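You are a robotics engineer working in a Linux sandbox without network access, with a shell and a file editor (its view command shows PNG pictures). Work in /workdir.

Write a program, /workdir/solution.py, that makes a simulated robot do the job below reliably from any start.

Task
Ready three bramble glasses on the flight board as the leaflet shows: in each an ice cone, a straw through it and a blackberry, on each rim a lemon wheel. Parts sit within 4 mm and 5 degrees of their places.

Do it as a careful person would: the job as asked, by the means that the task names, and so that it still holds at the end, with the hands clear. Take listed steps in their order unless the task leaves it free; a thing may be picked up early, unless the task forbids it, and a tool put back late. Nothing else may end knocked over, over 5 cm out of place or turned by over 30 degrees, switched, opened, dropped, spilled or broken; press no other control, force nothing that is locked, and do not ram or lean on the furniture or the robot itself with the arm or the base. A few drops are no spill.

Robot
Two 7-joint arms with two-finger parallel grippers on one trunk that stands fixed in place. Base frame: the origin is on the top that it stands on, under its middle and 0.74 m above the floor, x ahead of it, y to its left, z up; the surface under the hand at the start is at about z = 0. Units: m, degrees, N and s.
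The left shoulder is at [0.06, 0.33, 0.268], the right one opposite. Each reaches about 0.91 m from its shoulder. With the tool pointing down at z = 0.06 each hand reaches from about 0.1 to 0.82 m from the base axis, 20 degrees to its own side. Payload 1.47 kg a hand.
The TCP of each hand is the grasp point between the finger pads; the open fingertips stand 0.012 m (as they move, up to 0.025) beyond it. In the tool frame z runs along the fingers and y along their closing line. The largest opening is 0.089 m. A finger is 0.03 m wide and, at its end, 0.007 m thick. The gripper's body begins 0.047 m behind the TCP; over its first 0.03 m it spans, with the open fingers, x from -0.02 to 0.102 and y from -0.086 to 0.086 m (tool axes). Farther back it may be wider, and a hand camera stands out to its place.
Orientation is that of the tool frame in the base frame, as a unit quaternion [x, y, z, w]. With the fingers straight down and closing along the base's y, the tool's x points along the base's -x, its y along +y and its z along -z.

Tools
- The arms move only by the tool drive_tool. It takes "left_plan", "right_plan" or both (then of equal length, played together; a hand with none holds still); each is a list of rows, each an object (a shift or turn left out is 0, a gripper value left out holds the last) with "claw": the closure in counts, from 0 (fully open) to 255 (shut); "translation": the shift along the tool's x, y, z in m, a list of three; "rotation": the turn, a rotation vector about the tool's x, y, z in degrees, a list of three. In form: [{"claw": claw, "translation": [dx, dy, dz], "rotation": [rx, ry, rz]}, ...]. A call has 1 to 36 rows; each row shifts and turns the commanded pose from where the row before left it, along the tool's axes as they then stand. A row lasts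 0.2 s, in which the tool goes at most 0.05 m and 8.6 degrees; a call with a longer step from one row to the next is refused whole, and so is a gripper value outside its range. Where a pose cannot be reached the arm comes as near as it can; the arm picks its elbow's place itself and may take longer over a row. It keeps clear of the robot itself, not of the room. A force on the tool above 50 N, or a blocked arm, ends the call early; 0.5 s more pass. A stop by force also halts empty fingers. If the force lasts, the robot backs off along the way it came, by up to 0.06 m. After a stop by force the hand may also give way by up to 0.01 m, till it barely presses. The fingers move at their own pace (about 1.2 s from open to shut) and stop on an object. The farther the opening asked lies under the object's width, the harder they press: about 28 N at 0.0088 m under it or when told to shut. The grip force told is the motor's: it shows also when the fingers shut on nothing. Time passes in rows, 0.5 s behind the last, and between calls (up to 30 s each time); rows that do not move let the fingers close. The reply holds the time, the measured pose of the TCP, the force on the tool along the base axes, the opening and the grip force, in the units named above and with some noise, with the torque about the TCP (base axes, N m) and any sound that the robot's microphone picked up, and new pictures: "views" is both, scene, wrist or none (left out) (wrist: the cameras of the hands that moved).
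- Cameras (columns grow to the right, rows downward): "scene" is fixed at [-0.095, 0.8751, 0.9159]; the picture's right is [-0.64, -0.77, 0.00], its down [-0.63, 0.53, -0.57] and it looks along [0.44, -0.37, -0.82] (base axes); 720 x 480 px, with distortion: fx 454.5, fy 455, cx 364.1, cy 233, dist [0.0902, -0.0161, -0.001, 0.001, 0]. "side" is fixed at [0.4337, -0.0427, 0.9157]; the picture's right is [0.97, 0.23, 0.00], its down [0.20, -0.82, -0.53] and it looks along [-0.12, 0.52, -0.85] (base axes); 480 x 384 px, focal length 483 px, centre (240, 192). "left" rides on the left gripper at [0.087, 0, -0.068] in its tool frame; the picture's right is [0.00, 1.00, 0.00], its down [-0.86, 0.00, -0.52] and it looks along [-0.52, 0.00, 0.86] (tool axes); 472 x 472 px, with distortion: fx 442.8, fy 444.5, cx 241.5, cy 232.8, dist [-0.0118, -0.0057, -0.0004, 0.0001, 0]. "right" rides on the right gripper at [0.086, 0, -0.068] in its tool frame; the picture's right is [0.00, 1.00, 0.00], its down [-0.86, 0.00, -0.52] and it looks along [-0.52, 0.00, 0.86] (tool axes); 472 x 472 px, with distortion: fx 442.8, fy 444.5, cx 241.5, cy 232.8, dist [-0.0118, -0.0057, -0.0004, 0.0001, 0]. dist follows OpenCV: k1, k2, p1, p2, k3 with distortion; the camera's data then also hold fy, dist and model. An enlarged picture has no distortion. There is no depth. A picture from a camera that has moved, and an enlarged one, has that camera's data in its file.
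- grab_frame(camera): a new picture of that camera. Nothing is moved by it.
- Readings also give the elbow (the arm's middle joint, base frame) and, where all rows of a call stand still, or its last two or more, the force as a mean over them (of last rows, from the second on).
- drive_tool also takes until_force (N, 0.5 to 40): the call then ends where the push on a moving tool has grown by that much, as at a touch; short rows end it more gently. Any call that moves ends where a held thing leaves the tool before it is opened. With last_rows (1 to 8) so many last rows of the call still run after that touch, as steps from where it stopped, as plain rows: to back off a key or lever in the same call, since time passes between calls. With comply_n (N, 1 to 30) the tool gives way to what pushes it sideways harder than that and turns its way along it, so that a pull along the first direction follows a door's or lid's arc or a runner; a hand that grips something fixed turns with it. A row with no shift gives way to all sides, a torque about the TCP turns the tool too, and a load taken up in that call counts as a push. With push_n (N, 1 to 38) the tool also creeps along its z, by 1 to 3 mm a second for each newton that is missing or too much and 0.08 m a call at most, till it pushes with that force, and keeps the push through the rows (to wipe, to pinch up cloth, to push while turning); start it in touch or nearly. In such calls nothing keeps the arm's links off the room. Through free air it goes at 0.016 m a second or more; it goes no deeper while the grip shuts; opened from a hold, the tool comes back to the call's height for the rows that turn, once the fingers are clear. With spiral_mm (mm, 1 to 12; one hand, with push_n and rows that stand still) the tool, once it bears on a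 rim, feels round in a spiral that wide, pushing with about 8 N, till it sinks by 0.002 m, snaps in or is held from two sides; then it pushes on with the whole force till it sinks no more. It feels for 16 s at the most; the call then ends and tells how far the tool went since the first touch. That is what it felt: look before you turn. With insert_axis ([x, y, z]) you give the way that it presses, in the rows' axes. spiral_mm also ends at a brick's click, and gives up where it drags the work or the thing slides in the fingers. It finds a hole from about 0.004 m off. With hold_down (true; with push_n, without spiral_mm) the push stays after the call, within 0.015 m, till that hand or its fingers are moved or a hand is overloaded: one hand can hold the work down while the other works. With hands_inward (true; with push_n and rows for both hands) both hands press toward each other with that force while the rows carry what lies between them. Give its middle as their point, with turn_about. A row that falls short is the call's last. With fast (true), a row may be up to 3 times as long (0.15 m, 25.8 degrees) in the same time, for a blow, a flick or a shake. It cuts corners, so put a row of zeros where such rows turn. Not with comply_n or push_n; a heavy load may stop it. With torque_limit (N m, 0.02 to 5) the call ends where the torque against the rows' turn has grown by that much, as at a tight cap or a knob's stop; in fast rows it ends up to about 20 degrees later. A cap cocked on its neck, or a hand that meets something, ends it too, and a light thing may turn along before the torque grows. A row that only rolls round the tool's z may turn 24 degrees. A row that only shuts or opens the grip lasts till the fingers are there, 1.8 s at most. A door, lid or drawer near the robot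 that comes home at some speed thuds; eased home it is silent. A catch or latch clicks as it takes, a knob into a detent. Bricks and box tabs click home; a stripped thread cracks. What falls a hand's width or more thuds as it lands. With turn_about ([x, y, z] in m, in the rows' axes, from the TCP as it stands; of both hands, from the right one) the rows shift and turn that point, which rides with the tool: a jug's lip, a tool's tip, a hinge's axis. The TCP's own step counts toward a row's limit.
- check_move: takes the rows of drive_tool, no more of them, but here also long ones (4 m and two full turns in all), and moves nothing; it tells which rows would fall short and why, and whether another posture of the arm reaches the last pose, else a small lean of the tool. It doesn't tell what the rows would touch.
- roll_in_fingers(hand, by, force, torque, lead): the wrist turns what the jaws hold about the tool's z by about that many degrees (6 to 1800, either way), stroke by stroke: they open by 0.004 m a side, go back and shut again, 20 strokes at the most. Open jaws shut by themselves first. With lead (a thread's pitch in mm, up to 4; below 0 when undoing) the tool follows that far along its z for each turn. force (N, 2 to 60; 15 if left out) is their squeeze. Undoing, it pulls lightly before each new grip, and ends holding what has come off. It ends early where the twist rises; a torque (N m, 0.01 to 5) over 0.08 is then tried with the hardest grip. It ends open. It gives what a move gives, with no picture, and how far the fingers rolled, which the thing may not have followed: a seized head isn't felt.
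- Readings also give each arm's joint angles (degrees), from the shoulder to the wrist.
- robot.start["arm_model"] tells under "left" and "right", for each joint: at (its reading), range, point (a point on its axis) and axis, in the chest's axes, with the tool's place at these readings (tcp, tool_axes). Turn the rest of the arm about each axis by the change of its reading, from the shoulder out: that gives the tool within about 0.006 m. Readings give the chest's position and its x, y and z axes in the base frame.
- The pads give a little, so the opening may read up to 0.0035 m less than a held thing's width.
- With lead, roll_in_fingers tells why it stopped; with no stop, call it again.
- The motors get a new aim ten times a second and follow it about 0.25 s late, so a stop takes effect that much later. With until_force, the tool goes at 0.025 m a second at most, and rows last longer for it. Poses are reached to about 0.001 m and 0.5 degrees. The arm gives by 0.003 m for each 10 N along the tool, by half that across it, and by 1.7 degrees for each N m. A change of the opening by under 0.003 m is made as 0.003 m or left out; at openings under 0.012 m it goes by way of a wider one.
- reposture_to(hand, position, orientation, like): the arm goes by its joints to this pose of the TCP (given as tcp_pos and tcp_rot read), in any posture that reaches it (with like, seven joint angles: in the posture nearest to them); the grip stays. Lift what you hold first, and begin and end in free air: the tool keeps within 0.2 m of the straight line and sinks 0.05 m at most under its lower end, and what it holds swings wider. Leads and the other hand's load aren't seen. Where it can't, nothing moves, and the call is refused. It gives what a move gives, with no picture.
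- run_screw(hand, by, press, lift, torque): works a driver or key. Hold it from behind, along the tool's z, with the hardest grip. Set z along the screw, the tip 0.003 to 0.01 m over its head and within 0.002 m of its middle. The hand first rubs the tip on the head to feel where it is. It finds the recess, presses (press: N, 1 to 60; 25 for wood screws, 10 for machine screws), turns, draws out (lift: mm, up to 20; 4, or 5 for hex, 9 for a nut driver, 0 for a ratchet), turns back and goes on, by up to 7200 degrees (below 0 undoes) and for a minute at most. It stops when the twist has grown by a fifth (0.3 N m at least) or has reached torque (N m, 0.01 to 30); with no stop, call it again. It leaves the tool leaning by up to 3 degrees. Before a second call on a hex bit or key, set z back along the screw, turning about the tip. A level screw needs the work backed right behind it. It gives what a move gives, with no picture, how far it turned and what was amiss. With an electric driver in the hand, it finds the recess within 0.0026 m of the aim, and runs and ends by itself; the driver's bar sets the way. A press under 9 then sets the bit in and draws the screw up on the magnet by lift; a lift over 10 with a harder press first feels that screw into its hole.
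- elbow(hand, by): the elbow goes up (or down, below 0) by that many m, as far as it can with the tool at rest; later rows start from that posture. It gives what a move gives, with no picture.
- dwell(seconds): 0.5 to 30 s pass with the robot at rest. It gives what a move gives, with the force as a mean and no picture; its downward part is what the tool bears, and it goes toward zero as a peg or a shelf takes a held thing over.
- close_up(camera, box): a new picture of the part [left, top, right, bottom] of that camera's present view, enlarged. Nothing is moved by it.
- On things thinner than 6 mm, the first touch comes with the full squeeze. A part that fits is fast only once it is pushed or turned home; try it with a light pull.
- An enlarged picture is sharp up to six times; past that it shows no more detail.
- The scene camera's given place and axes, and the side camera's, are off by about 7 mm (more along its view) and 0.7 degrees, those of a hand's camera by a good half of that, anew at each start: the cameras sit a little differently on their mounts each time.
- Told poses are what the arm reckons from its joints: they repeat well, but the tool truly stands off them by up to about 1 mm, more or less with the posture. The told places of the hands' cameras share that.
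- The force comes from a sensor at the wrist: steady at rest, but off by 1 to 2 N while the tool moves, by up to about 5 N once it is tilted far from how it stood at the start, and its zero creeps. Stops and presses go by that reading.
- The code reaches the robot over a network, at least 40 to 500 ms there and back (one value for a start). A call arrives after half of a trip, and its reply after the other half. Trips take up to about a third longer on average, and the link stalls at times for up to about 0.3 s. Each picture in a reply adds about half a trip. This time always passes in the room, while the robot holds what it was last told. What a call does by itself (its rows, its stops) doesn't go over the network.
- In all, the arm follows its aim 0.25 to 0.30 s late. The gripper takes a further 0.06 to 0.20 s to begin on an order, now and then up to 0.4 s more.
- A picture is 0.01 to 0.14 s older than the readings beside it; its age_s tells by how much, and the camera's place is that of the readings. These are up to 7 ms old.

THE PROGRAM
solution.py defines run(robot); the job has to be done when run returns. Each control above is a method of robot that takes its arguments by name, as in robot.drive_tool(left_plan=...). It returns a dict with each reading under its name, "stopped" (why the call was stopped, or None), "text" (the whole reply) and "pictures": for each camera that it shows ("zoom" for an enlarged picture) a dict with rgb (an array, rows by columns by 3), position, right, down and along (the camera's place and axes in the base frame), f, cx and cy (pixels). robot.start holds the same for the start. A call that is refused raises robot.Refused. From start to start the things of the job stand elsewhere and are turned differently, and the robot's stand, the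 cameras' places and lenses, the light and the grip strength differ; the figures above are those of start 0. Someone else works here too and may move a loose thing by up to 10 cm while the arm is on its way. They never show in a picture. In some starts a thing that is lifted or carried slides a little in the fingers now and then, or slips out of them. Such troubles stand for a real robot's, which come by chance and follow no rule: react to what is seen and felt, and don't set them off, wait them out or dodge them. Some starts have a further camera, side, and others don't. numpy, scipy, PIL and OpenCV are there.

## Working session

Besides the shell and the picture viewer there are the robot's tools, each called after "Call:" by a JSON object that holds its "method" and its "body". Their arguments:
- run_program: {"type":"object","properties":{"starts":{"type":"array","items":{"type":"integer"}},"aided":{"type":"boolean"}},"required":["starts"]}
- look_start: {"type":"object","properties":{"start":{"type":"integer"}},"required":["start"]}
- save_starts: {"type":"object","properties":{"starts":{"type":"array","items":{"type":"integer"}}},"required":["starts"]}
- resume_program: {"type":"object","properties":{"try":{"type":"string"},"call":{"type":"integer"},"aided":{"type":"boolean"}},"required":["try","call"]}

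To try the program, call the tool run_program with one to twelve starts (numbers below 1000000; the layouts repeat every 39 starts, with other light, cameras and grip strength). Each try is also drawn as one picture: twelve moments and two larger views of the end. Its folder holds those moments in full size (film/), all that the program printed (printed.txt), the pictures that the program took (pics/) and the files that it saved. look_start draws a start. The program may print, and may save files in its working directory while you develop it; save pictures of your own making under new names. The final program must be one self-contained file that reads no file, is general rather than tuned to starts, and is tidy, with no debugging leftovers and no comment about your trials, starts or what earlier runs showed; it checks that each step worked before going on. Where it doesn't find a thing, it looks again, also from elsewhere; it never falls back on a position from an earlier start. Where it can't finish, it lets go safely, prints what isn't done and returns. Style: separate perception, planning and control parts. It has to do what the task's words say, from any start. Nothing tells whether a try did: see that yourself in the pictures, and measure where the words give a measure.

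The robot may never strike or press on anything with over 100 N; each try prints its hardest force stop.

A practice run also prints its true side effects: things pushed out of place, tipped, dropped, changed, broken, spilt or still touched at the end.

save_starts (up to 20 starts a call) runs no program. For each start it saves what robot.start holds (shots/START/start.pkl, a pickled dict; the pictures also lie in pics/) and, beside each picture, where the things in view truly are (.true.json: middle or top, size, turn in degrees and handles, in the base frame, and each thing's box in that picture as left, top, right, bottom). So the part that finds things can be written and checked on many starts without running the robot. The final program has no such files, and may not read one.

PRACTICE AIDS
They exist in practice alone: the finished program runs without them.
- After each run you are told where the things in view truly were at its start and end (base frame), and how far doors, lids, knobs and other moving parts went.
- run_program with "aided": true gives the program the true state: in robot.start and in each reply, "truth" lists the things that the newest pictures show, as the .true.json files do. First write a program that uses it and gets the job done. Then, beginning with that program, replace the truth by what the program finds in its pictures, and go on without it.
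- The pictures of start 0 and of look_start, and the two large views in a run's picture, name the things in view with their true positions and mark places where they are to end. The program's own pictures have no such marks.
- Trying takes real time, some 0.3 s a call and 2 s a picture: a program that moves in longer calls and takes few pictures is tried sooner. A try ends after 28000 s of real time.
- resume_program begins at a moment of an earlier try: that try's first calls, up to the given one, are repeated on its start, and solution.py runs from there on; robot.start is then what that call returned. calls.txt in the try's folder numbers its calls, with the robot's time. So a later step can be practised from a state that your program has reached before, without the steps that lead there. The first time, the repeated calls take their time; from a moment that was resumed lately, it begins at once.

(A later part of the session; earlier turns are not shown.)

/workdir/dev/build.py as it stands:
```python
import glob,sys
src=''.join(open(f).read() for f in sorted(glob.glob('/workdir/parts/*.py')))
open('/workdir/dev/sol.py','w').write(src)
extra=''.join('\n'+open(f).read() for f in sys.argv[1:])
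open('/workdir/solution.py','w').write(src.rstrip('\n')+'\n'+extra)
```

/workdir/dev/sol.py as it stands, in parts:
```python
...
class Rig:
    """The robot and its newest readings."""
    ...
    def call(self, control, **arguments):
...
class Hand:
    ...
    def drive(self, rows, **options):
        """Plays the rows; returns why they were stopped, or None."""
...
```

```bash
cd /workdir; cut -c1-170 runs/026_start2/log.txt | head -150
```

```text
  39   v15 take_stock standing glass q 0.69 sh 1.00 moved [-0.  0.  0.] tilt 0.0 ERR [0.1 1.7 0. ] tilt 0
  43   v17 take_stock standing glass q 0.69 sh 1.00 moved [0. 0. 0.] tilt 0.0 ERR [-0.1  1.9  0. ] tilt 0
  48   v19 take_stock standing glass q 0.67 sh 1.00 moved [-0. -0.  0.] tilt 0.0 ERR [-0.8  0.9  0. ] tilt 0
  48 stock glass [[285.0, 389.0, 48.0], [360.0, 263.0, 48.0], [549.0, 355.0, 48.0]]
  54   v21 take_stock standing ice cone q 0.41 sh 1.00 moved [-0.  0.  0.] tilt 0.0 ERR [-0.3  1.8  0. ] tilt 0
  54   v21 take_stock standing ice cone q 0.30 sh 1.00 moved [-0.  0.  0.] tilt 0.0 ERR [-0.2  1.2  0. ] tilt 0
  58   v23 take_stock standing ice cone q 0.29 sh 1.00 moved [0. 0. 0.] tilt 0.0 ERR [0.  1.5 0. ] tilt 0
  58   v23 take_stock standing ice cone q 0.15 sh 1.00 UNCONFIRMED moved [ 0.7 -0.3  0. ] tilt 0.0 ERR [ 27.1 126.1   0. ] tilt 0
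  58   v23 take_stock standing ice cone q 0.25 sh 0.65 moved [0. 0. 0.] tilt 0.0 ERR [116.  137.5   0. ] tilt 0
  58 stock ice cone [[230.0, -213.0, 54.0], [320.0, -216.0, 54.0], [410.0, -218.0, 54.0]]
  60   SETBACK in travel Setback the arm finds no way there
  60   v24 take_stock standing straw q 0.56 sh 1.00 moved [ 0. -0.  0.] tilt 0.0 ERR [0.1 2.3 0. ] tilt 0
  60   v24 take_stock standing straw q 0.54 sh 1.00 moved [ 0. -0.  0.] tilt 0.0 ERR [0.8 1.8 0. ] tilt 0
  60   v24 take_stock standing straw q 0.53 sh 1.00 moved [0. 0. 0.] tilt 0.0 ERR [0.3 1.5 0. ] tilt 0
  60   v24 take_stock standing straw q 0.27 sh 1.00 UNCONFIRMED moved [ 0. -0.  0.] tilt 0.0 ERR [ 24.9 -68.7   0. ] tilt 0
  60   v24 take_stock standing straw q 0.26 sh 1.00 UNCONFIRMED moved [-0.  0.  0.] tilt 0.0 ERR [  8.4 -92.    0. ] tilt 0
  60 stock straw [[334.0, -360.0, 88.0], [290.0, -352.0, 88.0], [378.0, -368.0, 88.0]]
  64   v26 take_stock standing lemon wheel q 0.47 sh 1.00 moved [0. 0. 0.] tilt 0.0 ERR [0.6 2.  0. ] tilt 0 yaw -0
  64   v26 take_stock standing lemon wheel q 0.43 sh 1.00 moved [0.1 0.  0. ] tilt 0.0 ERR [0.7 1.9 0. ] tilt 0 yaw -0
  64   v26 take_stock standing lemon wheel q 0.43 sh 1.00 moved [0.1 0.  0. ] tilt 0.0 ERR [0.2 1.4 0. ] tilt 0 yaw 0
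  64 stock lemon wheel [[470.0, 66.0, 32.0], [447.0, 153.0, 32.0], [458.0, 109.0, 32.0]]
  68   v28 take_stock standing blackberry q 0.72 sh 1.00 moved [-0.   0.1  0. ] tilt 0.0 ERR [0.1 2.  0. ] tilt 0 yaw -4
  68   v28 take_stock standing blackberry q 0.68 sh 1.00 moved [-0.  -0.1  0. ] tilt 0.0 ERR [0.4 1.4 0. ] tilt 0 yaw -8
  68   v28 take_stock standing blackberry q 0.68 sh 1.00 moved [ 0. -0.  0.] tilt 0.0 ERR [-0.3  1.5  0. ] tilt 0 yaw -1
  68 stock blackberry [[460.0, -111.0, 13.0], [464.0, -20.0, 13.0], [462.0, -65.0, 13.0]]
  68 room 0.50 0.72 -0.43 mount [ 0.5 -0.6 -4.9  1.6 -3.2 -1.5]
  68 effort 0.0 17.6
  68 effort 3.1 18.1
  68 == glass 1 t=115
  75   v29 take standing glass q 0.69 sh 1.00 moved [-0.9 -0.3  0. ] tilt 0.0 ERR [-1.   1.6  0. ] tilt 0
  79   v30 take standing glass q 0.33 sh 1.00 moved [-0.4 -0.1  0. ] tilt 0.0 ERR [-1.3  1.5  0. ] tilt 0
  83   feel False [ 0.  -0.4 -0.4] [-0.1 -0.4 -0.1] lean 0
  84   closed 80.9 mm 21.9 N lean 0
  85   v31 take gripped glass q 0.66 sh 0.24 moved [-0.2  0.9  0. ] tilt 0.0 ERR [-1.5  1.4  0. ] tilt 0
  87   v32 sight_held held glass q 0.67 sh 0.23 moved [0.  0.1 0.6] tilt 0.0 ERR [-1.7  2.   0. ] tilt 0
  90   v33 sight_held held glass q 0.66 sh 0.23 moved [ 0.2  0.5 -0.4] tilt 0.1 ERR [-1.7  1.8  0.7] tilt 0
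  90   v33 sight_base standing flight board q 0.38 sh 0.30 moved [ 0.1 -0.6  0. ] tilt 0.0 ERR [0.1 0.8 0. ] tilt 0 yaw -0
  94   v34 sight_held held glass q 0.62 sh 0.23 moved [-0.3 -0.5  0.9] tilt 0.6 ERR [-1.2  2.1  1.2] tilt 1
  98   feel True [-0.1 -0.5 13.2] [-0.2 -0.2 -3.7] lean 0
  99   SETBACK in put Setback a glass does not go into its place
 102   v35 sight_held held glass q 0.69 sh 0.24 moved [ 0.1  0.2 -0.9] tilt 0.1 ERR [-1.6  1.5  0.6] tilt 0
 106   feel True [ 1.  -0.6  3.2] [-0.3 -0.2 -2.9] lean 1
 115   v36 take standing glass q 0.68 sh 1.00 moved [ 1.2 -0.7  0. ] tilt 0.0 ERR [-0.9  2.2  0. ] tilt 0
 119   v37 take standing glass q 0.29 sh 1.00 moved [-1.8 -0.1  0. ] tilt 0.0 ERR [-2.7  2.1  0. ] tilt 0
 123   feel False [ 0.6 -0.2 -1. ] [-0.1 -0.3 -0.1] lean -0
 124   closed 80.9 mm 22.1 N lean -0
 125   v38 take gripped glass q 0.66 sh 0.25 moved [0.9 0.4 0. ] tilt 0.0 ERR [-1.8  1.5  0. ] tilt 0
 127   v39 sight_held held glass q 0.65 sh 0.25 moved [ 0.   0.2 -0.4] tilt 0.1 ERR [-2.3  1.6  0. ] tilt 0
 130   v40 sight_held held glass q 0.67 sh 0.23 moved [-0.  -0.   0.9] tilt 0.1 ERR [-1.9  2.3  0.6] tilt 0
 130   v40 sight_base standing flight board q 0.38 sh 0.30 moved [-0.3  0.2  0. ] tilt 0.0 ERR [-0.3  1.   0. ] tilt 0 yaw -0
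 134   v41 sight_held held glass q 0.62 sh 0.23 moved [ 0.1  0.1 -0.2] tilt 0.1 ERR [-1.6  2.3  0.9] tilt 0
 138   feel True [-0.3  0.4 12.2] [-0.2 -0.4 -3.8] lean -1
 139   SETBACK in put Setback a glass does not go into its place
 142   v42 sight_held held glass q 0.67 sh 0.24 moved [-0.1 -0.5 -1. ] tilt 0.1 ERR [-1.7  1.9 -0.9] tilt 0
 146   feel True [ 0.3 -0.4  2.3] [-0.2 -0.5 -3.4] lean -0
 155   v43 take standing glass q 0.68 sh 1.00 moved [ 1.7 -0.2  0. ] tilt 0.0 ERR [-1.4  1.7  0. ] tilt 0
 159   v44 take standing glass q 0.40 sh 1.00 moved [-0.2 -0.   0. ] tilt 0.0 ERR [-1.6  1.7  0. ] tilt 0
 163   feel False [-0.4  0.  -0.2] [-0.1 -0.4 -0.1] lean -0
 164   closed 80.5 mm 22.0 N lean -0
 165   v45 take gripped glass q 0.68 sh 0.25 moved [-0.5  1.  -0. ] tilt 0.0 ERR [-2.1  1.7 -0. ] tilt 0
 167   v46 sight_held held glass q 0.70 sh 0.25 moved [-0.  -0.1  0.3] tilt 0.1 ERR [-1.8  1.6 -0. ] tilt 0
 170   v47 sight_held held glass q 0.66 sh 0.23 moved [-0.2 -0.2  1.2] tilt 0.2 ERR [-0.4  2.3  0.7] tilt 0
 170   v47 sight_base standing flight board q 0.39 sh 0.29 moved [-0.1 -0.3  0. ] tilt 0.0 ERR [-0.4  0.7  0. ] tilt 0 yaw -0
 174   v48 sight_held held glass q 0.61 sh 0.24 moved [ 0.1  0.1 -0.3] tilt 0.3 ERR [-0.7  1.8  0.8] tilt 0
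 178   feel True [-0.   0.3 13.3] [-0.2 -0.2 -3.7] lean -0
 179   SETBACK in put Setback a glass does not go into its place
 182   v49 sight_held held glass q 0.66 sh 0.24 moved [ 0.2  0.6 -0.9] tilt 0.2 ERR [-1.8  2.3 -0.1] tilt 0
 186   feel True [0.6 1.6 3.7] [-0.3 -0.4 -2.9] lean -0
 195   v50 take standing glass q 0.67 sh 1.00 moved [0.8 0.6 0. ] tilt 0.0 ERR [-1.3  1.4  0. ] tilt 0
 199   v51 take standing glass q 0.35 sh 1.00 moved [ 0.2 -0.3  0. ] tilt 0.0 ERR [-1.1  1.2  0. ] tilt 0
 203   feel False [-0.6 -0.3 -0.1] [-0.1 -0.4 -0.3] lean -0
 204   closed 80.5 mm 21.9 N lean -0
 205   v52 take gripped glass q 0.69 sh 0.25 moved [-0.5  0.8  0. ] tilt 0.0 ERR [-1.6  1.9  0. ] tilt 0
 207   v53 sight_held held glass q 0.69 sh 0.25 moved [-0.1 -0.4  0.4] tilt 0.1 ERR [-1.7  1.5  0. ] tilt 0
 210   v54 sight_held held glass q 0.68 sh 0.24 moved [ 0.5  1.  -0.5] tilt 0.2 ERR [-1.3  1.5 -0.4] tilt 0
 210   v54 sight_base standing flight board q 0.39 sh 0.31 moved [0.2 0.  0. ] tilt 0.0 ERR [-0.2  0.7  0. ] tilt 0 yaw -0
 214   v55 sight_held held glass q 0.65 sh 0.25 moved [-0.3 -0.6  0.1] tilt 0.4 ERR [-1.9  2.1  0.5] tilt 0
 218   feel True [-0.4 -0.3 12.1] [-0.4 -0.2 -3.3] lean -0
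 219   SETBACK in put Setback a glass does not go into its place
 222   v56 sight_held held glass q 0.68 sh 0.25 moved [-0.1 -0.4  0.5] tilt 0.0 ERR [-2.1  1.8  0.4] tilt 0
 226   feel True [0.1 0.3 3.5] [-0.5 -0.3 -3. ] lean -0
 235   v57 take standing glass q 0.68 sh 1.00 moved [0.9 0.7 0. ] tilt 0.0 ERR [-1.2  1.6  0. ] tilt 0
 239   v58 take standing glass q 0.34 sh 1.00 moved [-0.  -0.4  0. ] tilt 0.0 ERR [-1.2  1.2  0. ] tilt 0
 243   feel False [-0.7 -0.1 -0.1] [-0.3 -0.5 -0.4] lean -0
 244   closed 80.5 mm 22.3 N lean -0
 245   v59 take gripped glass q 0.68 sh 0.24 moved [-0.5  1.2  0. ] tilt 0.0 ERR [-1.7  2.4  0. ] tilt 0
 247   v60 sight_held held glass q 0.67 sh 0.25 moved [-0.1 -0.4  0.3] tilt 0.2 ERR [-2.5  1.7 -0.4] tilt 0
 250   v61 sight_held held glass q 0.63 sh 0.25 moved [-0.1 -0.1  0.3] tilt 0.1 ERR [-0.6  2.7  0.4] tilt 0
 250   v61 sight_base standing flight board q 0.40 sh 0.29 moved [-0.1 -0.1  0. ] tilt 0.0 ERR [-0.3  0.6  0. ] tilt 0 yaw -0
 254   v62 sight_held held glass q 0.59 sh 0.25 moved [-0.1 -0.1  0.4] tilt 0.1 ERR [-1.   2.8  1.1] tilt 0
 258   feel True [-0.1  0.5 13. ] [-0.3 -0.5 -3.7] lean -0
 259   SETBACK in put Setback a glass does not go into its place
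 262   v63 sight_held held glass q 0.64 sh 0.25 moved [ 0.1  0.5 -1. ] tilt 0.2 ERR [-1.2  2.1 -0.3] tilt 1
 266   feel True [ 1.1 -0.7  3.4] [-0.3 -0.4 -3.3] lean 0
 268 == glass 0 t=355
 275   v64 take standing glass q 0.68 sh 1.00 moved [ 1.2 -0.9  0. ] tilt 0.0 ERR [-0.9  2.   0. ] tilt 0
 279   v65 take standing glass q 0.35 sh 1.00 moved [-0.1 -0.3  0. ] tilt 0.0 ERR [-1.   1.7  0. ] tilt 0
 283   feel False [-1.4 -0.6  0.5] [-0.3 -0.3  0. ] lean -0
 284   closed 79.9 mm 21.4 N lean -0
 285   v66 take gripped glass q 0.68 sh 0.24 moved [-0.7  0.2  0. ] tilt 0.0 ERR [-1.6  1.9  0. ] tilt 0
 287   v67 sight_held held glass q 0.70 sh 0.24 moved [-0.  -0.1  0.6] tilt 0.1 ERR [-1.9  1.5  0. ] tilt 0
 290   v68 sight_held held glass q 0.61 sh 0.23 moved [-0.4 -0.1  1. ] tilt 0.2 ERR [-0.4  2.2  0.7] tilt 0
 290   v68 sight_base standing flight board q 0.52 sh 0.22 moved [ 0.8 -0.8  0. ] tilt 0.0 ERR [ 0.5 -0.2  0. ] tilt 0 yaw -0
 294   v69 sight_held held glass q 0.65 sh 0.25 moved [-0.3 -0.1 -0.5] tilt 0.2 ERR [-0.3  2.1  0.5] tilt 0
 298   feel True [ 0.1  0.4 12.1] [ 0.  -0.4 -4. ] lean -0
 299   SETBACK in put Setback a glass does not go into its place
 302   v70 sight_held held glass q 0.68 sh 0.24 moved [ 0.2  0.6 -0.5] tilt 0.1 ERR [-1.7  1.5  0.1] tilt 0
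 306   feel True [1.3 0.9 3.5] [ 0.  -0.3 -3.1] lean -0
 315   v71 take standing glass q 0.67 sh 1.00 moved [1.7 0.7 0. ] tilt 0.0 ERR [-1.4  1.6  0. ] tilt 0
 319   v72 take standing glass q 0.30 sh 1.00 moved [-1.5 -0.1  0. ] tilt 0.0 ERR [-2.9  1.4  0. ] tilt 0
 323   feel False [0.9 0.7 0.4] [-0.2 -0.4  0.1] lean 1
 324   closed 79.9 mm 21.5 N lean 0
 325   v73 take gripped glass q 0.61 sh 0.25 moved [ 1.2  1.4 -0. ] tilt 0.0 ERR [-1.7  1.8 -0. ] tilt 0
 327   v74 sight_held held glass q 0.59 sh 0.26 moved [-0.  -0.1 -0.4] tilt 0.0 ERR [-1.7  1.3 -0.5] tilt 0
 330   v75 sight_held held glass q 0.56 sh 0.25 moved [0.1 0.1 0.6] tilt 0.1 ERR [-1.2  2.5 -0.5] tilt 0
 330   v75 sight_base standing flight board q 0.42 sh 0.47 moved [-0.2  1.2  0. ] tilt 0.0 ERR [0.2 1.  0. ] tilt 0 yaw 0
 334   v76 sight_held held glass q 0.54 sh 0.27 moved [-0.  -0.  -0.3] tilt 0.2 ERR [-2.1  2.5 -0.5] tilt 0
 338   feel True [0.2 0.3 6.1] [-0.4 -0.2 -2.8] lean 1
 341   v77 put standing glass q 0.49 sh 1.00 moved [0.7 0.1 0. ] tilt 0.0 ERR [-1.1  1.2  0. ] tilt 0
 341 == glass -1 t=436
 348   v78 take standing glass q 0.61 sh 1.00 moved [-1.   0.1  0. ] tilt 0.0 ERR [-0.9  1.8  0. ] tilt 0
 352   v79 take standing glass q 0.36 sh 1.00 moved [0.1 0.4 0. ] tilt 0.0 ERR [-0.8  2.1  0. ] tilt 0
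 356   feel False [-0.3 -0.4  0.8] [-0.3 -0.4  0. ] lean 0
 357   closed 80.5 mm 21.9 N lean 0
 358   v80 take gripped glass q 0.57 sh 0.27 moved [-0.1  0.5  0. ] tilt 0.0 ERR [-1.9  2.7  0. ] tilt 0
 360   v81 sight_held held glass q 0.54 sh 0.27 moved [ 0.3  0.3 -0.1] tilt 0.0 ERR [-0.9  2.8 -0.5] tilt 0
 364   v82 sight_held held glass q 0.58 sh 0.24 moved [-1.3  0.3  0.9] tilt 0.2 ERR [0.1 2.3 1.1] tilt 0
 364   v82 sight_base standing flight board q 0.30 sh 0.29 moved [ 0.4 -1.4  0. ] tilt 0.0 ERR [ 0.6 -0.3  0. ] tilt 0 yaw 0
 368   v83 sight_held held glass q 0.55 sh 0.25 moved [ 0.1 -0.  -0.5] tilt 0.1 ERR [0.7 2.  0.2] tilt 0
 372   feel True [ 0.3  0.8 11.7] [-0.2 -0.4 -3.8] lean 0
 375   v84 put standing glass q 0.56 sh 1.00 moved [0.4 1.2 0. ] tilt 0.0 ERR [-0.  2.  0.] tilt 0
 375 == ice cone 0 t=472
 382   v85 take standing ice cone q 0.43 sh 1.00 moved [0.5 0.2 0. ] tilt 0.0 ERR [0.4 1.4 0. ] tilt 0
 386   v86 take standing ice cone q 0.32 sh 1.00 moved [0.4 0.4 0. ] tilt 0.0 ERR [0.8 1.8 0. ] tilt 0
 390   feel False [ 0.1 -0.  -0.4] [ 0.  -0.4  0.2] lean 0
 391   closed 29.7 mm 21.7 N lean 0
 392   v87 take gripped ice cone q 0.33 sh 0.94 moved [-0.1  0.3  0. ] tilt 0.0 ERR [0.7 2.2 0. ] tilt 0
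 394   v88 sight_held held ice cone q 0.31 sh 0.94 moved [-0.   0.  -0.4] tilt 0.0 ERR [ 1.2  2.6 -0.2] tilt 0
 398   v89 sight_held held ice cone q 0.28 sh 0.93 moved [ 0.  -0.   0.5] tilt 0.1 ERR [ 0.5  2.4 -0.3] tilt 0
 398   v89 sight_base standing glass q 0.62 sh 0.68 moved [1.2 0.4 0. ] tilt 0.0 ERR [0.1 1.5 0. ] tilt 0
 402   v90 sight_held held ice cone q 0.24 sh 0.93 UNCONFIRMED moved [ 0.7 -0.2 -0.3] tilt 0.1 ERR [ 0.6  2.5 -0.6] tilt 0
 406   feel True [ 0.4 -0.3  5.6] [-0.1  0.   0.4] lean 0
 409   v91 put standing ice cone q 0.29 sh 1.00 moved [ 0.5 -1.4  0. ] tilt 0.0 ERR [0.7 2.1 0. ] tilt 0
 409 == ice cone -1 t=509
 416   v92 take standing ice cone q 0.40 sh 1.00 moved [ 0.4 -0.   0. ] tilt 0.0 ERR [0.4 1.5 0. ] tilt 0
 420   v93 take standing ice cone q 0.33 sh 1.00 moved [0.2 0.2 0. ] tilt 0.0 ERR [0.6 1.7 0. ] tilt 0
 424   feel False [ 0.9  0.3 -1.1] [ 0.1 -0.4 -0.1] lean -0
 425   closed 29.7 mm 21.9 N lean -0
 426   v94 take gripped ice cone q 0.36 sh 0.94 moved [ 0.4  0.2 -0. ] tilt 0.0 ERR [ 1.   1.9 -0. ] tilt 0
 428   v95 sight_held held ice cone q 0.32 sh 0.94 moved [-0.3  0.1 -0.2] tilt 0.0 ERR [ 0.9  2.2 -0.8] tilt 0
```

```bash
cd /workdir; sed -n '150,$p' runs/026_start2/log.txt | grep -E "==|closed|feel|SETBACK|UNCONF|FINAL|end|!!|refusal|short|DROP|berry" | cut -c1-150 | tail -75
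```

```text
 439   feel True [ 0.3 -0.4  5.3] [ 0.  -0.4  0.2] lean -0
 442 == straw 0 t=543
 457   feel False [-0.1 -0.1 -0.8] [-0.4 -0.6  0.5] lean -15
 460   closed 5.6 mm 3.2 N lean -15
 475   feel True [-0.6 -0.8  3.3] [-0.5  0.4 -0.6] lean -15
 478 == straw -1 t=586
 493   feel False [-0.6  0.4  0.2] [-0.4 -0.5  0.2] lean -30
 496   closed 5.6 mm 3.7 N lean -30
 511   feel True [-0.5  0.2  3.1] [-0.9  0.3  0.1] lean -30
 514   v112 put standing straw q 0.42 sh 1.00 UNCONFIRMED moved [ 0.  -0.6  0. ] tilt 0.0 ERR [-0.8  1.7  0. ] tilt 0
 514 == lemon wheel 0 t=629
 530   feel False [-0.2 -0.5  0.2] [-0.1 -0.4 -0.4] lean -0
 531   closed 6.9 mm 2.2 N lean -0
 539   v117 sight_held held lemon wheel q 0.28 sh 0.51 UNCONFIRMED moved [-0.4 -0.3  1.7] tilt 0.2 ERR [0.5 1.  0.8] tilt 0 yaw 0
 543   v118 sight_held held lemon wheel q 0.09 sh 0.51 UNCONFIRMED moved [-0.  -0.   0.2] tilt 0.2 ERR [0.8 1.1 0. ] tilt 0 yaw 0
 547   feel True [ 0.3 -0.3  5.4] [ 0.  -0.3 -0.2] lean -0
 550   v119 put standing lemon wheel q 0.30 sh 1.00 UNCONFIRMED moved [ 0.8 -0.4  0. ] tilt 0.0 ERR [-0.2  2.3  0. ] tilt 3 yaw 1
 550 == lemon wheel -1 t=665
 566   feel False [ 0.5 -0.1 -0. ] [ 0.3 -0.5 -0.2] lean 0
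 569   closed 6.9 mm 2.5 N lean 0
 579   v125 sight_held held lemon wheel q 0.12 sh 0.60 UNCONFIRMED moved [ 0.3  0.2 -1.3] tilt 0.1 ERR [-0.1  1.6  0.6] tilt 0 yaw 0
 583   feel True [-0.5  0.8  7. ] [ 0.7 -1.3 -0.7] lean -0
 586   v126 put standing lemon wheel q 0.21 sh 1.00 UNCONFIRMED moved [ 1.  -0.8  0. ] tilt 0.0 ERR [0.3 1.3 0. ] tilt 3 yaw 1
 586 == blackberry 0 t=702
 594   v127 take standing blackberry q 0.62 sh 1.00 moved [-0.1  0.4  0. ] tilt 0.0 ERR [0.4 1.9 0. ] tilt 0 yaw -6
 598   v128 take standing blackberry q 0.46 sh 1.00 moved [ 0.1 -0.2  0. ] tilt 0.0 ERR [0.5 1.8 0. ] tilt 0 yaw -1
 602   feel True [-0.2  0.6  1.7] [ 0.2 -1.7  1. ] lean -30
 605   closed 22.1 mm 1.5 N lean -30
 606   v129 take gripped blackberry q 0.40 sh 0.76 moved [-0.4  0.4  0. ] tilt 0.0 ERR [0.  2.2 0. ] tilt 0 yaw 0
 608   v130 sight_held held blackberry q 0.28 sh 0.72 UNCONFIRMED moved [-0.2  0.   0.2] tilt 0.0 ERR [-0.3  1.2  0.5] tilt 0 yaw 0
 615   v131 sight_held held blackberry q 0.43 sh 0.81 moved [ 0.2  0.4 -3.3] tilt 0.1 ERR [ 1.7  0.3 -3.8] tilt 0 yaw -0
 619   v132 sight_held held blackberry q 0.36 sh 0.82 moved [ 0.   0.  -1.1] tilt 0.1 ERR [ 2.1  0.1 -4.5] tilt 0 yaw -0
 623   feel False [-0.1 -0.5 -0.1] [ 0.7 -1.2 -0.6] lean -30
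 626   v133 put standing blackberry q 0.65 sh 1.00 moved [-1.1  0.1  0. ] tilt 0.0 ERR [0.6 1.1 1. ] tilt 35 yaw 5
 626 == blackberry -1 t=743
 634   v134 take standing blackberry q 0.62 sh 1.00 moved [ 0.2 -0.3  0. ] tilt 0.0 ERR [0.4 1.7 0. ] tilt 0 yaw -4
 638   v135 take standing blackberry q 0.60 sh 1.00 moved [-0.1  0.8  0. ] tilt 0.0 ERR [0.3 2.5 0. ] tilt 0 yaw 4
 642   feel False [ 0.1 -0.5 -0.6] [ 0.2  0.  -0.6] lean 15
 645   closed 19.1 mm 15.1 N lean 15
 646   v136 take gripped blackberry q 0.53 sh 0.66 moved [3. 1. 0.] tilt 0.0 ERR [2.3 2.5 0. ] tilt 0 yaw 4
 647    DROPPED drive_tool stopped in row 1 (left hand): the held t [ 462.2 -116.    40.3]
 647   SETBACK in take Dropped the part has slipped out of the fingers
 653   v138 take_stock standing blackberry q 0.64 sh 1.00 moved [-0.  -0.1  0. ] tilt 0.0 ERR [-0.1  1.1  0. ] tilt 0 yaw -6
 653   v138 take_stock standing blackberry q 0.32 sh 1.00 UNCONFIRMED moved [-0.1 -0.1  0. ] tilt 0.0 ERR [ 1.4 -1.1  0. ] tilt 0 yaw -55
 678   v150 take_stock standing blackberry q 0.38 sh 1.00 moved [0. 0. 0.] tilt 0.0 ERR [-0.4  3.3  0. ] tilt 0 yaw 81
 678   v150 take_stock standing blackberry q 0.31 sh 1.00 UNCONFIRMED moved [-0.1 -0.1  0. ] tilt 0.0 ERR [ -5.   35.1 -71. ] tilt 35 yaw 22
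 678 stock blackberry [[462.0, -66.0, 13.0], [461.0, -109.0, 13.0]]
 685   v151 take standing blackberry q 0.40 sh 1.00 moved [ 0.3 -0.6  0. ] tilt 0.0 ERR [-0.   2.7  0. ] tilt 0 yaw 53
 689   v152 take standing blackberry q 0.33 sh 1.00 UNCONFIRMED moved [-1.9 -3.3  0. ] tilt 0.0 ERR [-1.9 -0.6  0. ] tilt 0 yaw 67
 689   SETBACK in take Missing a blackberry is not where it was
 695   v154 take_stock standing blackberry q 0.64 sh 1.00 moved [0.  0.1 0. ] tilt 0.0 ERR [-0.5  1.7  0. ] tilt 0 yaw 3
 695   v154 take_stock standing blackberry q 0.45 sh 1.00 moved [-0.1  0.3  0. ] tilt 0.0 ERR [1.2 2.  0. ] tilt 0 yaw 15
 695 stock blackberry [[462.0, -65.0, 13.0], [462.0, -110.0, 13.0]]
 702   v155 take standing blackberry q 0.50 sh 1.00 moved [0.1 0.3 0. ] tilt 0.0 ERR [-0.5  1.9  0. ] tilt 0 yaw 7
 706   v156 take standing blackberry q 0.56 sh 1.00 moved [ 0.  -1.7  0. ] tilt 0.0 ERR [-0.5  0.2  0. ] tilt 0 yaw 1
 710   feel False [-0.  -0.5 -0.2] [ 0.1 -0.8  0. ] lean 15
 713   closed 22.1 mm 1.6 N lean 15
 714   v157 take gripped blackberry q 0.49 sh 0.71 moved [-0.6 -0.4 -0. ] tilt 0.0 ERR [-0.  -0.2 -0. ] tilt 0 yaw -0
 716   v158 sight_held held blackberry q 0.58 sh 0.71 moved [-0.2  0.  -0.2] tilt 0.0 ERR [-0.4 -0.  -0.4] tilt 0 yaw -0
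 720   v159 sight_held held blackberry q 0.54 sh 0.76 moved [0.4 0.7 1. ] tilt 0.3 ERR [0.4 2.  1.3] tilt 0 yaw 1
 724   v160 sight_held held blackberry q 0.64 sh 0.76 moved [0.1 0.2 0.2] tilt 0.3 ERR [0.9 1.6 1.2] tilt 0 yaw 0
 728   feel True [ 0.4 -0.3  2.6] [ 0.3 -0.7  0.2] lean 15
 731   v161 put standing blackberry q 0.61 sh 1.00 moved [ 3.  -4.4  0. ] tilt 0.0 ERR [ 3.8 -0.3  6. ] tilt 18 yaw -2
 741 end t=872 cpu 39
 741 FINAL glass        [ 0 -1  0] 0 [2 0 0] 0 [   6 -110    0] 0
 741 FINAL ice cone     [-1  0  0] 0 [ 1 -1  0] 0 [   5 -111    0] 0
 741 FINAL straw        [ 0 -1  0] 0 [ 2 -2  0] 0 [   6 -112    0] 0
 741 FINAL lemon wheel  [ 1 -1  0] 3/-0 [ 2 -1  0] 3/-0 [   6 -111    0] 3/-0
 741 FINAL blackberry   [-1 -3 -6] 18/-7 [ 2 -1 -1] 35/-1 [   6 -111   -1] 35/-1
```

```bash
cd /workdir; grep -E "==|closed|feel True|SETBACK|UNCONF|FINAL|end|!!|refusal|short|DROP" runs/026_start1/log.txt | grep -v take_stock | cut -c1-130 | head -150 | awk 'NR>28'
```

```text
 364   feel True [ 0.5 -0.2 81.3] [0.  0.1 0.1] lean 0
 365   SETBACK in put Setback a straw does not go into its place
 372   feel True [-0.5 -1.1  2.7] [-0.2  0.   0.3] lean -0
 392   closed 5.5 mm 4.5 N lean 0
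 406   feel True [ 0.4 -0.3 81.4] [ 0.1 -0.3 -0.1] lean 0
 407   SETBACK in put Setback a straw does not go into its place
 414   feel True [0.4 0.2 2.6] [0.  0.  0.8] lean -0
 423   v101 take standing straw q 0.34 sh 1.00 UNCONFIRMED moved [-4.1 -8.   0. ] tilt 0.0 ERR [-3.2 -3.5  0. ] tilt 4
 423   SETBACK in take Missing a straw is not where it was
 473   v122 take standing straw q 0.36 sh 1.00 UNCONFIRMED moved [0.3 0.4 0. ] tilt 0.0 ERR [-3.1 -3.7  0. ] tilt 4
 473   SETBACK in take Missing a straw is not where it was
 538   closed 5.5 mm 4.5 N lean 0
 539   v147 take gripped straw q 0.40 sh 0.67 UNCONFIRMED moved [-0.8 -0.1 -0. ] tilt 0.2 ERR [-1.1  0.3 -0. ] tilt 0
 555   feel True [ 0.3 -0.6 80.3] [ 0.5 -0.2 -0.2] lean -0
 556   SETBACK in put Setback a straw does not go into its place
 566   feel True [0.5 0.6 3.2] [ 0.1 -0.2  0.3] lean -0
 568 == straw 1 t=847
 575   v152 take standing straw q 0.33 sh 1.00 UNCONFIRMED moved [ 6.9 -2.9  0. ] tilt 0.0 ERR [ 2.8 -0.9  0. ] tilt 3
 575   SETBACK in take Missing a straw is not where it was
 629   v175 take standing straw q 0.34 sh 1.00 UNCONFIRMED moved [0.2 0.5 0. ] tilt 0.0 ERR [ 3.2 -0.8  0. ] tilt 3
 629   SETBACK in take Missing a straw is not where it was
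 683   v198 take standing straw q 0.34 sh 1.00 UNCONFIRMED moved [0.2 0.4 0. ] tilt 0.0 ERR [ 2.9 -0.4  0. ] tilt 3
 683   SETBACK in take Missing a straw is not where it was
 730 == lemon wheel -1 t=1098
 746   closed 7.0 mm 3.2 N lean -0
 759   v226 sight_held held lemon wheel q 0.07 sh 0.50 UNCONFIRMED moved [-0.  -0.  -3.7] tilt 0.6 ERR [-1.4  1.8  0.1] tilt 1 yaw
 763   feel True [0.2 0.1 9.4] [ 0.2 -0.5  0.9] lean -1
 766   v227 put standing lemon wheel q 0.32 sh 1.00 UNCONFIRMED moved [ 1.2 -0.7  0. ] tilt 0.0 ERR [-0.7  1.6  0. ] tilt 3 yaw 1
 766 == lemon wheel 0 t=1145
 785   closed 6.6 mm 3.8 N lean -15
 791   v232 sight_held held lemon wheel q 0.36 sh 0.50 UNCONFIRMED moved [-0.4 -0.2 -0.9] tilt 0.2 ERR [-1.4  1.3 -1.7] tilt 0 yaw
 799   feel True [-0.3  0.   6.3] [ 0.3 -0.6  1. ] lean -15
 802   v234 put standing lemon wheel q 0.30 sh 1.00 UNCONFIRMED moved [ 1.  -0.4  0. ] tilt 0.0 ERR [ 0.8  2.2 -2. ] tilt 9 yaw 1
 802 == lemon wheel 1 t=1193
 820   closed 6.6 mm 3.3 N lean -15
 827   v239 sight_held held lemon wheel q 0.34 sh 0.50 UNCONFIRMED moved [-0.3 -0.2 -1.1] tilt 0.1 ERR [-0.4  2.1 -1.9] tilt 0 yaw
 831   v240 sight_held held lemon wheel q 0.34 sh 0.53 UNCONFIRMED moved [-0.5 -0.3 -0.9] tilt 0.1 ERR [-1.   1.4 -1.8] tilt 0 yaw
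 835   feel True [ 0.2 -0.3  4.5] [ 0.4 -0.6  0.7] lean -15
 838 == blackberry -1 t=1240
 858   closed 21.5 mm 1.5 N lean 15
 875 == blackberry 0 t=1288
 891   feel True [ 0.1 -0.6  1.8] [ 0.2 -0.3  1.4] lean -30
 896   closed 21.5 mm 1.4 N lean -30
 899   v252 sight_held held blackberry q 0.25 sh 0.76 UNCONFIRMED moved [-0.3  0.1  0.4] tilt 0.1 ERR [-2.4 -0.8  0.5] tilt 0 yaw 
 902   v253 sight_held held blackberry q 0.31 sh 0.71 UNCONFIRMED moved [-0.7 -1.   3.3] tilt 0.1 ERR [-1.3 -2.5  3.7] tilt 0 yaw 
 906   v254 sight_held held blackberry q 0.33 sh 0.72 UNCONFIRMED moved [-0.6 -0.8  1. ] tilt 0.2 ERR [-1.3 -2.1  1.4] tilt 0 yaw 
 910   feel True [-0.7  0.2  8.2] [ 0.7 -0.3  0.7] lean -30
 911   SETBACK in put Setback a blackberry does not go into its place
 914   v255 sight_held held blackberry q 0.30 sh 0.74 UNCONFIRMED moved [-0.7  0.3  0.1] tilt 0.2 ERR [-2.   0.1  0.3] tilt 0 yaw 
 918   feel True [-0.7 -0.2  2.7] [ 0.2 -0.9  1.1] lean -30
 935   feel True [-0.1  0.5  6.2] [ 0.3 -0.6  0.5] lean -30
 935   SETBACK in take Missing the fingers have met something over a blackberry
 956   feel True [ 0.  -0.1  6.1] [ 0.  -0.4  0.7] lean -30
 956   SETBACK in take Missing the fingers have met something over a blackberry
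 977   feel True [-0.7 -0.4  6.2] [ 0.3 -0.7  0.7] lean -30
 977   SETBACK in take Missing the fingers have met something over a blackberry
 998   feel True [-0.6  0.3  5.8] [ 0.4 -0.8  0.7] lean -30
 998   SETBACK in take Missing the fingers have met something over a blackberry
1004 == blackberry 1 t=1463
1019   feel True [ 0.1 -0.   5.9] [ 0.4 -0.9  0.7] lean -30
1019   SETBACK in take Missing the fingers have met something over a blackberry
1036   v277 take standing blackberry q 0.35 sh 1.00 UNCONFIRMED moved [0.7 0.6 0. ] tilt 0.0 ERR [-1.  -0.5  0. ] tilt 0 yaw 9
1036   SETBACK in take Missing a blackberry is not where it was
1057   feel True [ 0.5 -0.2  1.8] [-0.1 -0.7  1.2] lean -30
1060   closed 21.1 mm 7.5 N lean -30
1062    DROPPED drive_tool stopped in row 1 (left hand): the held t [388.8 345.3  39.5]
1062   SETBACK in take Dropped the part has slipped out of the fingers
1075   v285 take standing blackberry q 0.35 sh 1.00 UNCONFIRMED moved [0.1 0.2 0. ] tilt 0.0 ERR [1.4 1.8 0. ] tilt 0 yaw 49
1075   SETBACK in take Missing a blackberry is not where it was
1082   SETBACK in travel Setback the arm finds no way there
1082   SETBACK in take Setback the arm finds no way there
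1093 end t=1582 cpu 70
1093 FINAL glass        [ 0 -1  0] 0 [-1 -1  4] 8 [ 0 -1  0] 0
1093 FINAL ice cone     [0 0 0] 0 [2 4 3] 8 [ 0 -1  0] 0
1093 FINAL straw        [-2  0  0] 0 [ -13 -109    0] 0 [ -24 -218    0] 0
1093 FINAL lemon wheel  [ 0 -1  0] 3/-0 [2 2 2] 9/-0 [ 0 -3  0] 3/-0
1093 FINAL blackberry   [-3 -2 -3] 38/-2 [ -14 -112   -3] 38/-2 [  99 -132  -72] 0/-72
```

```bash
cd /workdir; for r in 021 022 023 024; do echo == $r; cat runs/${r}_start2/log.txt 2>/dev/null | cut -c1-260 | head -24; head -c 600 runs/${r}_start2/printed.txt; done; grep -h blackberry runs/025*/log.txt runs/016*/log.txt | grep grip | cut -c1-130
```

```text
== 021
A 12>11.9/0.1N 8>7.9/0.0N Fy 0.0 1.4s
A 12>11.9/0.0N 7.6>7.9/0.1N Fy 0.2 1.2s
A 12>11.9/0.1N 7.3>7.6/0.0N Fy 0.3 1.1s
A 12>11.6/0.1N 7>7.6/0.1N Fy 0.0 1.1s
A 12>11.6/0.0N 6.6>7.3/0.0N Fy 0.3 1.0s
A 12>11.2/0.1N 6.3>7.3/0.2N Fy 0.1 1.1s
A 12>11.9/0.0N 5.9>5.9/17.0N Fy 0.2 1.0s
clock: 425.1
left_tcp_pos: [0.4466, 0.1511, 0.0613]
left_tcp_rot: [0.992, 0.127, -0.001, -0.001]
left_wrist_force: [0.0, -0.2, 0.0]
left_mean force: [-0.1, -0.15, 0.04]
left_moment: [0.04, -0.01, -0.01]
left_opening: 0.0059
left_finger_force: 17.0
left_joint angles: [23.6, 8.6, 1.2, 137.7, -0.4, 33.9, 39.8]
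left_elbow: [0.1468, 0.2909, 0.55]
right_tcp_pos: [0.155, -0.6854, 0.3918]
right_tcp_rot: [0.794, -0.607, 0.002, -0.001]
right_wrist_force: [0.2, -0.7, -0.3]
right_mean force: [0.1, -0.74, -0.22]
right_moment: [0.1, 0.03, 0.01]
right_opening: 0.0888
right_finger_force: 0.1
== 022
 33.1:   7.6    6.9    5.9    5.9    4.3    5.0    4.0    3.6    3.6    3.3    2.6  
 28.9:   7.9    5.6    5.6    5.3    5.0    5.6    3.6    3.3    4.3    3.3    2.3  
 27.5:   6.3    5.3    6.9    5.3    5.0    5.6    5.3    5.0    3.6    3.6    3.3  
 26.8:   6.3    7.3    5.9    6.3    5.3    4.0    4.3    5.0    4.0    4.0    2.0  
 26.1:   5.9    5.9    5.9    6.3    5.0    5.6    5.3    5.0    4.0    4.0    1.7  
 25.4:   7.6    5.3    6.9    5.6    5.6    5.0    4.0    4.0    4.0    4.0    2.0  
 24.7:   6.3    6.9    5.3    5.0    5.9    5.6    3.6    3.6    3.3    4.0    2.3  
 24.0:   6.9    5.9    5.9    5.9    4.3    4.3    5.3    4.3    3.3    2.3    3.3  
 23.3:   6.3    6.9    5.9    5.6    5.6    5.3    5.0    3.6    3.6    3.6    2.6  
 19.2:   5.9    5.9    5.9    6.3    4.3    5.3    4.3    5.0    3.3    2.6    1.7  
 15.7:   7.6    6.9    5.9    5.9    4.3    5.0    4.0    4.0    3.6    3.6    3.3  
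 13.6:   6.3    7.3    6.3    5.0    5.6    5.0    4.0    4.0    4.3    2.6    3.6  
 12.2:   7.3    6.3    6.9    5.3    5.0    5.6    5.3    5.0    3.3    2.6    3.6  
         7.0    6.3    5.9    5.6    5.2    4.9    4.5    4.2    3.8    3.5    2.8  
== 023

straw0 ask 4.5:  193>5.6/4 195>5.6/4 207>5.6/3 217>5.6/4 171>5.6/4 177>5.6/4 211>5.6/4 217>5.6/4 182>5.6/4 185>5.6/4 213>5.6/4 191>5.6/4 183>5.6/4 211>5.6/4 182>5.6/4 190>5.6/4 202>5.6/4 197>5.6/4 174>5.6/4 171>5.6/4
straw0 ask 4.2:  213>5.6/4 207>5.6/3 211>5.6/5 196>5.6/4 210>5.6/4 186>5.6/4 192>5.6/4 209>5.6/4 176>5.6/3 185>5.6/4 176>5.6/4 192>5.6/4 218>5.6/4 176>5.6/4 189>5.6/4 190>5.6/4 215>5.6/4 180>5.6/4 195>5.6/4 183>5.6/4
straw0 ask 4.9:  170>5.6/4 207>5.6/4 173>5.6/4 184>5.6/4 194>5.6/4 194>5.6/4 175>5.6/4 219>5.6/4 207>5.6/4 218>5.6/4 174>5.6/4 206>5.6/4 184>5.6/3 197>5.6/4 216>5.6/4 183>5.6/4 206>5.6/4 178>5.6/4 186>5.6/4 218>5.6/4
straw1 ask 4.2:  191>5.6/4 195>5.6/4 184>5.6/3 175>5.6/4 191>5.6/3 201>5.6/4 192>5.6/4 208>5.6/4 188>5.6/4 200>5.6/4 208>5.6/4 215>5.6/4 191>5.6/4 171>5.6/4 205>5.6/4 196>5.6/4 213>5.6/4 192>5.6/4 188>5.6/4 173>5.6/4
straw1 ask 5.6:  192>5.9/0 202>5.9/0 208>5.9/0 212>5.9/0 180>6.3/0 199>5.6/2 210>5.9/0 183>5.9/0 187>5.9/0 211>5.9/0 199>6.3/0 195>5.6/2 203>5.9/0 195>5.9/0 219>5.9/0 207>5.9/0 172>6.3/0 177>5.6/2 197>5.9/0 210>5.9/0
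straw1 ask 5.2:  173>5.9/0 204>5.9/0 207>5.6/3 209>5.9/0 213>5.9/0 179>5.9/0 197>5.9/0 210>5.6/2 187>5.9/0 179>5.9/0 193>5.9/0 174>5.9/0 180>5.6/4 212>5.9/0 203>5.9/0 213>5.9/0 212>5.9/0 213>5.6/3 185>5.9/0 193>5.9/0
straw1 ask 3.8:  200>3.6/19
straw2 ask 5.2:  183>5.9/0 215>5.9/0 170>5.9/0 211>5.9/0 202>5.6/3 182>5.9/0 205>5.9/0 190>5.9/0 211>5.6/4 219>5.9/0 184>5.9/0 193>5.9/0 180>5.6/3 204>5.9/0 201>5.9/0 212>5.9/0 210>5.6/4 218>5.9/0 218>5.9/0 214>5.9/0
straw2 ask 4.5:  177>5.6/3 172>5.6/4 194>5.6/4 187>5.6/4 214>5.6/4 209>5.6/4 191>5.6/4 198>5.6/3 199>5.6/4 214>5.6/4 171>5.6/4 194>5.6/4 203>5.6/3 192>5.6/4 215>5.6/4 217>5.6/3 211>5.6/4 193>5.6/4 214>5.6/4 173>5.6/4
straw2 ask 4.9:  203>5.6/4 183>5.6/3 182>5.6/4 203>5.6/4 208>5.6/4 214>5.6/4 180>5.6/3 213>5.6/4 211>5.6/4 185>5.6/4 173>5.6/4 208>5.6/4 211>5.6/3 193>5.6/4 178>5.6/3 177>5.6/4 188>5.6/4 207>5.6/4 185>5.6/4 171>5.6/3
== 024

straw0 (242,):  0.0>5.6/4(0.8) 0.0>5.6/4(0.8) 0.5>5.6/4(0.7) -0.5>5.6/4(0.8) 1.0>5.6/4(0.4) -1.0>5.6/4(0.7) 1.5>5.6/4(0.5) -1.5>5.6/4(0.6) 2.0>5.6/4(0.2) -2.0>5.6/4(0.9) 2.5>5.6/4(0.3) -2.5>5.6/4(0.7) 3.0>5.6/4(0.2) -3.0>5.6/4(1.2) 3.5>5.6/4(-0.2) -3.5>5.6/4(1
straw1 (241,):  0.0>5.6/4(0.6) 0.0>5.6/4(0.5) 0.5>5.6/4(0.1) -0.5>5.6/5(0.4) 1.0>5.6/4(0.2) -1.0>5.6/4(0.8) 1.5>5.9/4(-0.2) -1.5>5.6/4(0.4) 2.0>5.6/4(-0.2) -2.0>5.6/4(0.6) 2.5>5.6/4(-0.1) -2.5>5.6/4(0.3) 3.0>5.6/4(-0.2) -3.0>5.6/4(0.6) 3.5>5.9/4(-0.2) -3.5>5.6
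straw2 (239, 242):  0.0>5.9/0(0.6) 0.0>5.6/4(0.4) 0.0>5.9/0(0.5) 0.0>5.6/4(0.4) 0.5>5.9/0(0.4) 0.5>5.6/4(0.6) -0.5>5.9/0(0.7) -0.5>5.6/4(0.6) 1.0>5.9/0(0.5) 1.0>5.6/3(0.5) -1.0>5.9/0(0.4) -1.0>5.6/4(0.4) 1.5>5.9/0(0.6) 1.5>5.6/4(0.2) -1.5>5.9/0(0.4) -1.5>5.6/4
blackberry lean 15 grip 0.0191 4.2 touch True 7.8 [ 0.   0.7 -0.4] err [-0.1 -0.1  5. ] 37 -3 call 562
blackberry lean 0 grip 0.0202 4.5 touch False 0.7 [ 0.   0.3 -0.4] err [ 0.9  1.9 -4. ] 28 2 call 596
blackberry lean 0 grip 0.0205 4.1 touch False -0.5 [-0.2  0.4 -0.3] err [ 0.9  1.9 -2. ] 37 -8 call 630
blackberry lean -15 grip 0.0196 4.1 touch True 3.0 [-0.2  0.6  0.6] err [ -0.3   5.  -15. ] 44 -7 call 636
blackberry lean 15 grip 0.0199 3.8 touch True 1.4 [0.1 0.4 1.2] err [-0.7 -0.1 -3. ] 46 -10 call 642
blackberry lean 15 grip 0.0196 4.2 touch True 1.3 [0.7 0.4 1.6] err [ 0.3  0.9 -2. ] 22 1 call 676
blackberry lean 0 grip 0.0203 3.5 touch False -1.0 [-0.4  0.4  0.9] err [ 0.3  0.9 -5. ] 43 -6 call 710
blackberry lean 15 grip 0.0195 3.6 touch False -0.4 [ 0.  -0.2  0.2] err [ -0.8   0.4 -13. ] 19 0 call 652
blackberry lean -30 grip 0.0189 2.9 touch True 3.5 [0.  0.  1.1] err [  2.2   1.4 -13. ] 58 -7 call 686
blackberry lean -15 grip 0.0195 4.4 touch True 3.2 [-1.3  0.4  0.9] err [  1.2   1.  -17. ] 32 5 call 486
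blackberry lean -15 grip 0.0175 0.0 touch True 2.7 [-0.8  0.8  0.3] err [ -3.8 112.  -17. ] 32 5 call 542
blackberry lean 15 grip 0.0191 4.1 touch True 1.7 [-0.4  0.1 -0.2] err [ -0.8  -4.  -19. ] 22 4 call 578
blackberry lean 0 grip 0.0197 4.3 touch True 5.4 [-0.2  0.5  1.5] err [ 2.5  1.7 -2. ] 38 -6 call 444
blackberry lean 0 grip 0.0201 3.9 touch False -0.2 [-0.2  0.1  0.4] err [-1.5 -5.3 -3. ] 40 8 call 482
blackberry lean 0 grip 0.0194 4.7 touch False 0.1 [ 0.1  0.  -0.3] err [  5.9   0.5 -15. ] 26 10 call 499
blackberry lean 0 grip 0.02 5.5 touch False -0.2 [0.  0.1 0.2] err [-1.  -0.8 -6. ] 34 2 call 469
blackberry lean 0 grip 0.02 4.4 touch False 0.4 [-0.5  0.2  0.2] err [ -0.   -0.8 -16. ] 31 -4 call 503
```

```bash
cd /workdir; for r in 017 018 019 020; do echo == $r; cat runs/${r}_start2/log.txt runs/${r}_start2/printed.txt 2>/dev/null | cut -c1-300 | head -22; done; sed -n '640,648p' runs/026_start2/calls.txt
```

```text
== 017
12>11.9/0N/1.0s 8.5>7.6/0N/1.5s 5.2>5.9/0N/1.4s d>5.9/1N/1.6s m>5.9/0N/0.9s
26>26.1/0N/1.3s 5.6>5.9/0N/1.3s d>5.9/0N/1.6s
26>26.1/0N/1.3s 5.2>5.9/0N/1.3s d>5.9/0N/1.6s
26>26.1/0N/1.3s 4.9>5.6/4N/1.3s d>5.6/4N/1.7s
26>26.1/0N/1.2s 4.9>5.6/4N/1.3s d>5.6/4N/1.7s
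26>26.1/0N/1.3s 4.5>5.6/4N/1.3s d>5.6/4N/1.6s
26>26.1/0N/1.5s 4.2>5.6/4N/1.5s
26>26.1/0N/1.5s 3.8>4.3/20N/1.3s
26>26.1/0N/1.4s 3.1>4.0/20N/1.7s
26>26.1/0N/1.3s 2>4.0/20N/2.1s
26>26.1/0N/1.2s 4.9>4.0/3N/1.3s
26>26.1/0N/1.3s 4.9>4.0/3N/1.3s 4.9>4.0/3N/0.9s 5.2>4.0/3N/0.9s 5.6>4.0/3N/0.8s
14>13.9/0N/1.1s 4.9>4.0/3N/1.3s
14>13.9/0N/1.3s 4.9>4.0/3N/1.0s
9>9.9/0N/1.5s 4.9>5.6/0N/1.4s
26>26.4/0N/1.3s 6.3>7.3/0N/1.3s
26>26.4/0N/1.2s 6.6>6.3/0N/1.3s
26>26.4/0N/1.7s 0>4.0/20N/1.5s 4.9>4.0/3N/1.4s
26>26.1/0N/1.3s (20, 15, 10, 7, 4.9)>4.0/3N/2.5s
== 018
5.2>5.3/17N/1.4s d>5.0/17N/1.6s
24>24.1/0N/1.3s 5.2>5.9/0N/1.3s
24>24.1/0N/1.3s 4.5>5.0/4N/1.2s
24>24.1/0N/1.3s 12>11.9/0N/1.3s 4.5>5.0/4N/1.3s
24>24.1/0N/1.3s 9>9.9/0N/1.3s 5.2>5.6/0N/1.3s
24>24.4/0N/1.3s 9>8.9/0N/1.3s 4.5>4.0/21N/1.7s
24>24.1/0N/1.3s 14>13.9/0N/1.2s 5.2>5.9/0N/1.1s
24>24.1/0N/1.5s 5.9>5.9/0N/1.3s
24>24.1/0N/1.3s 6.3>5.9/0N/1.3s
24>24.1/0N/1.3s 12>11.9/0N/1.3s 5.2>5.9/0N/1.0s
30>30.0/0N/1.7s 5.2>5.6/0N/1.5s
18>18.2/0N/1.3s 5.2>5.6/0N/1.2s
24>23.8/0N/1.3s 5.2>5.6/0N/1.3s 5.2>5.6/0N/0.9s 5.6>5.6/0N/0.9s 4.5>5.6/0N/0.8s 6.3>5.6/0N/0.9s
== 019
4.9>4.0/20N/1.6s d>4.0/20N/1.7s
26>26.1/0N/1.3s 4.9>4.0/3N/1.2s
== 020
dz8 24>24.1/0N/0.9s 5.2>5.3/17N/1.3s
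deep 12>11.9/0N/1.3s 5.2>5.6/17N/1.1s
shallow 24>24.1/0N/0.9s 5.2>5.3/17N/1.3s
640 758.7 s drive_tool
641 759.7 s drive_tool
642 762.2 s drive_tool
643 763.5 s drive_tool
644 764.5 s drive_tool
645 765.6 s drive_tool
646 765.8 s grab_frame
647 766.6 s drive_tool
648 767.9 s drive_tool
```

```bash
cd /workdir; cat > dev/exp6.py <<'EOF'
def run(robot):
    h=Hand(Rig(robot),'left'); log=open('log.txt','w')
    def claw(c):
        t=h.rig.reply['clock']; h.drive([{'claw':c}]); return '%.1f/%.1fN(%.1fs)'%(h.opening*1000,h.squeeze,h.rig.reply['clock']-t)
    for c in range(186,206):
        out=[]
        for k in range(4):
            claw(160+3*k); out.append(claw(c))
            if k==3: h.rig.call('dwell',seconds=2); out.append('d%.1f/%.1f'%(h.opening*1000,h.squeeze))
        print(c,'%.1f'%(88.8*(1-c/255)),*out,file=log,flush=True)
EOF
sed -e '/^def run(robot):/,$d' dev/sol.py > /dev/null; python3 dev/build.py dev/exp6.py
```

```text
(no output)
```

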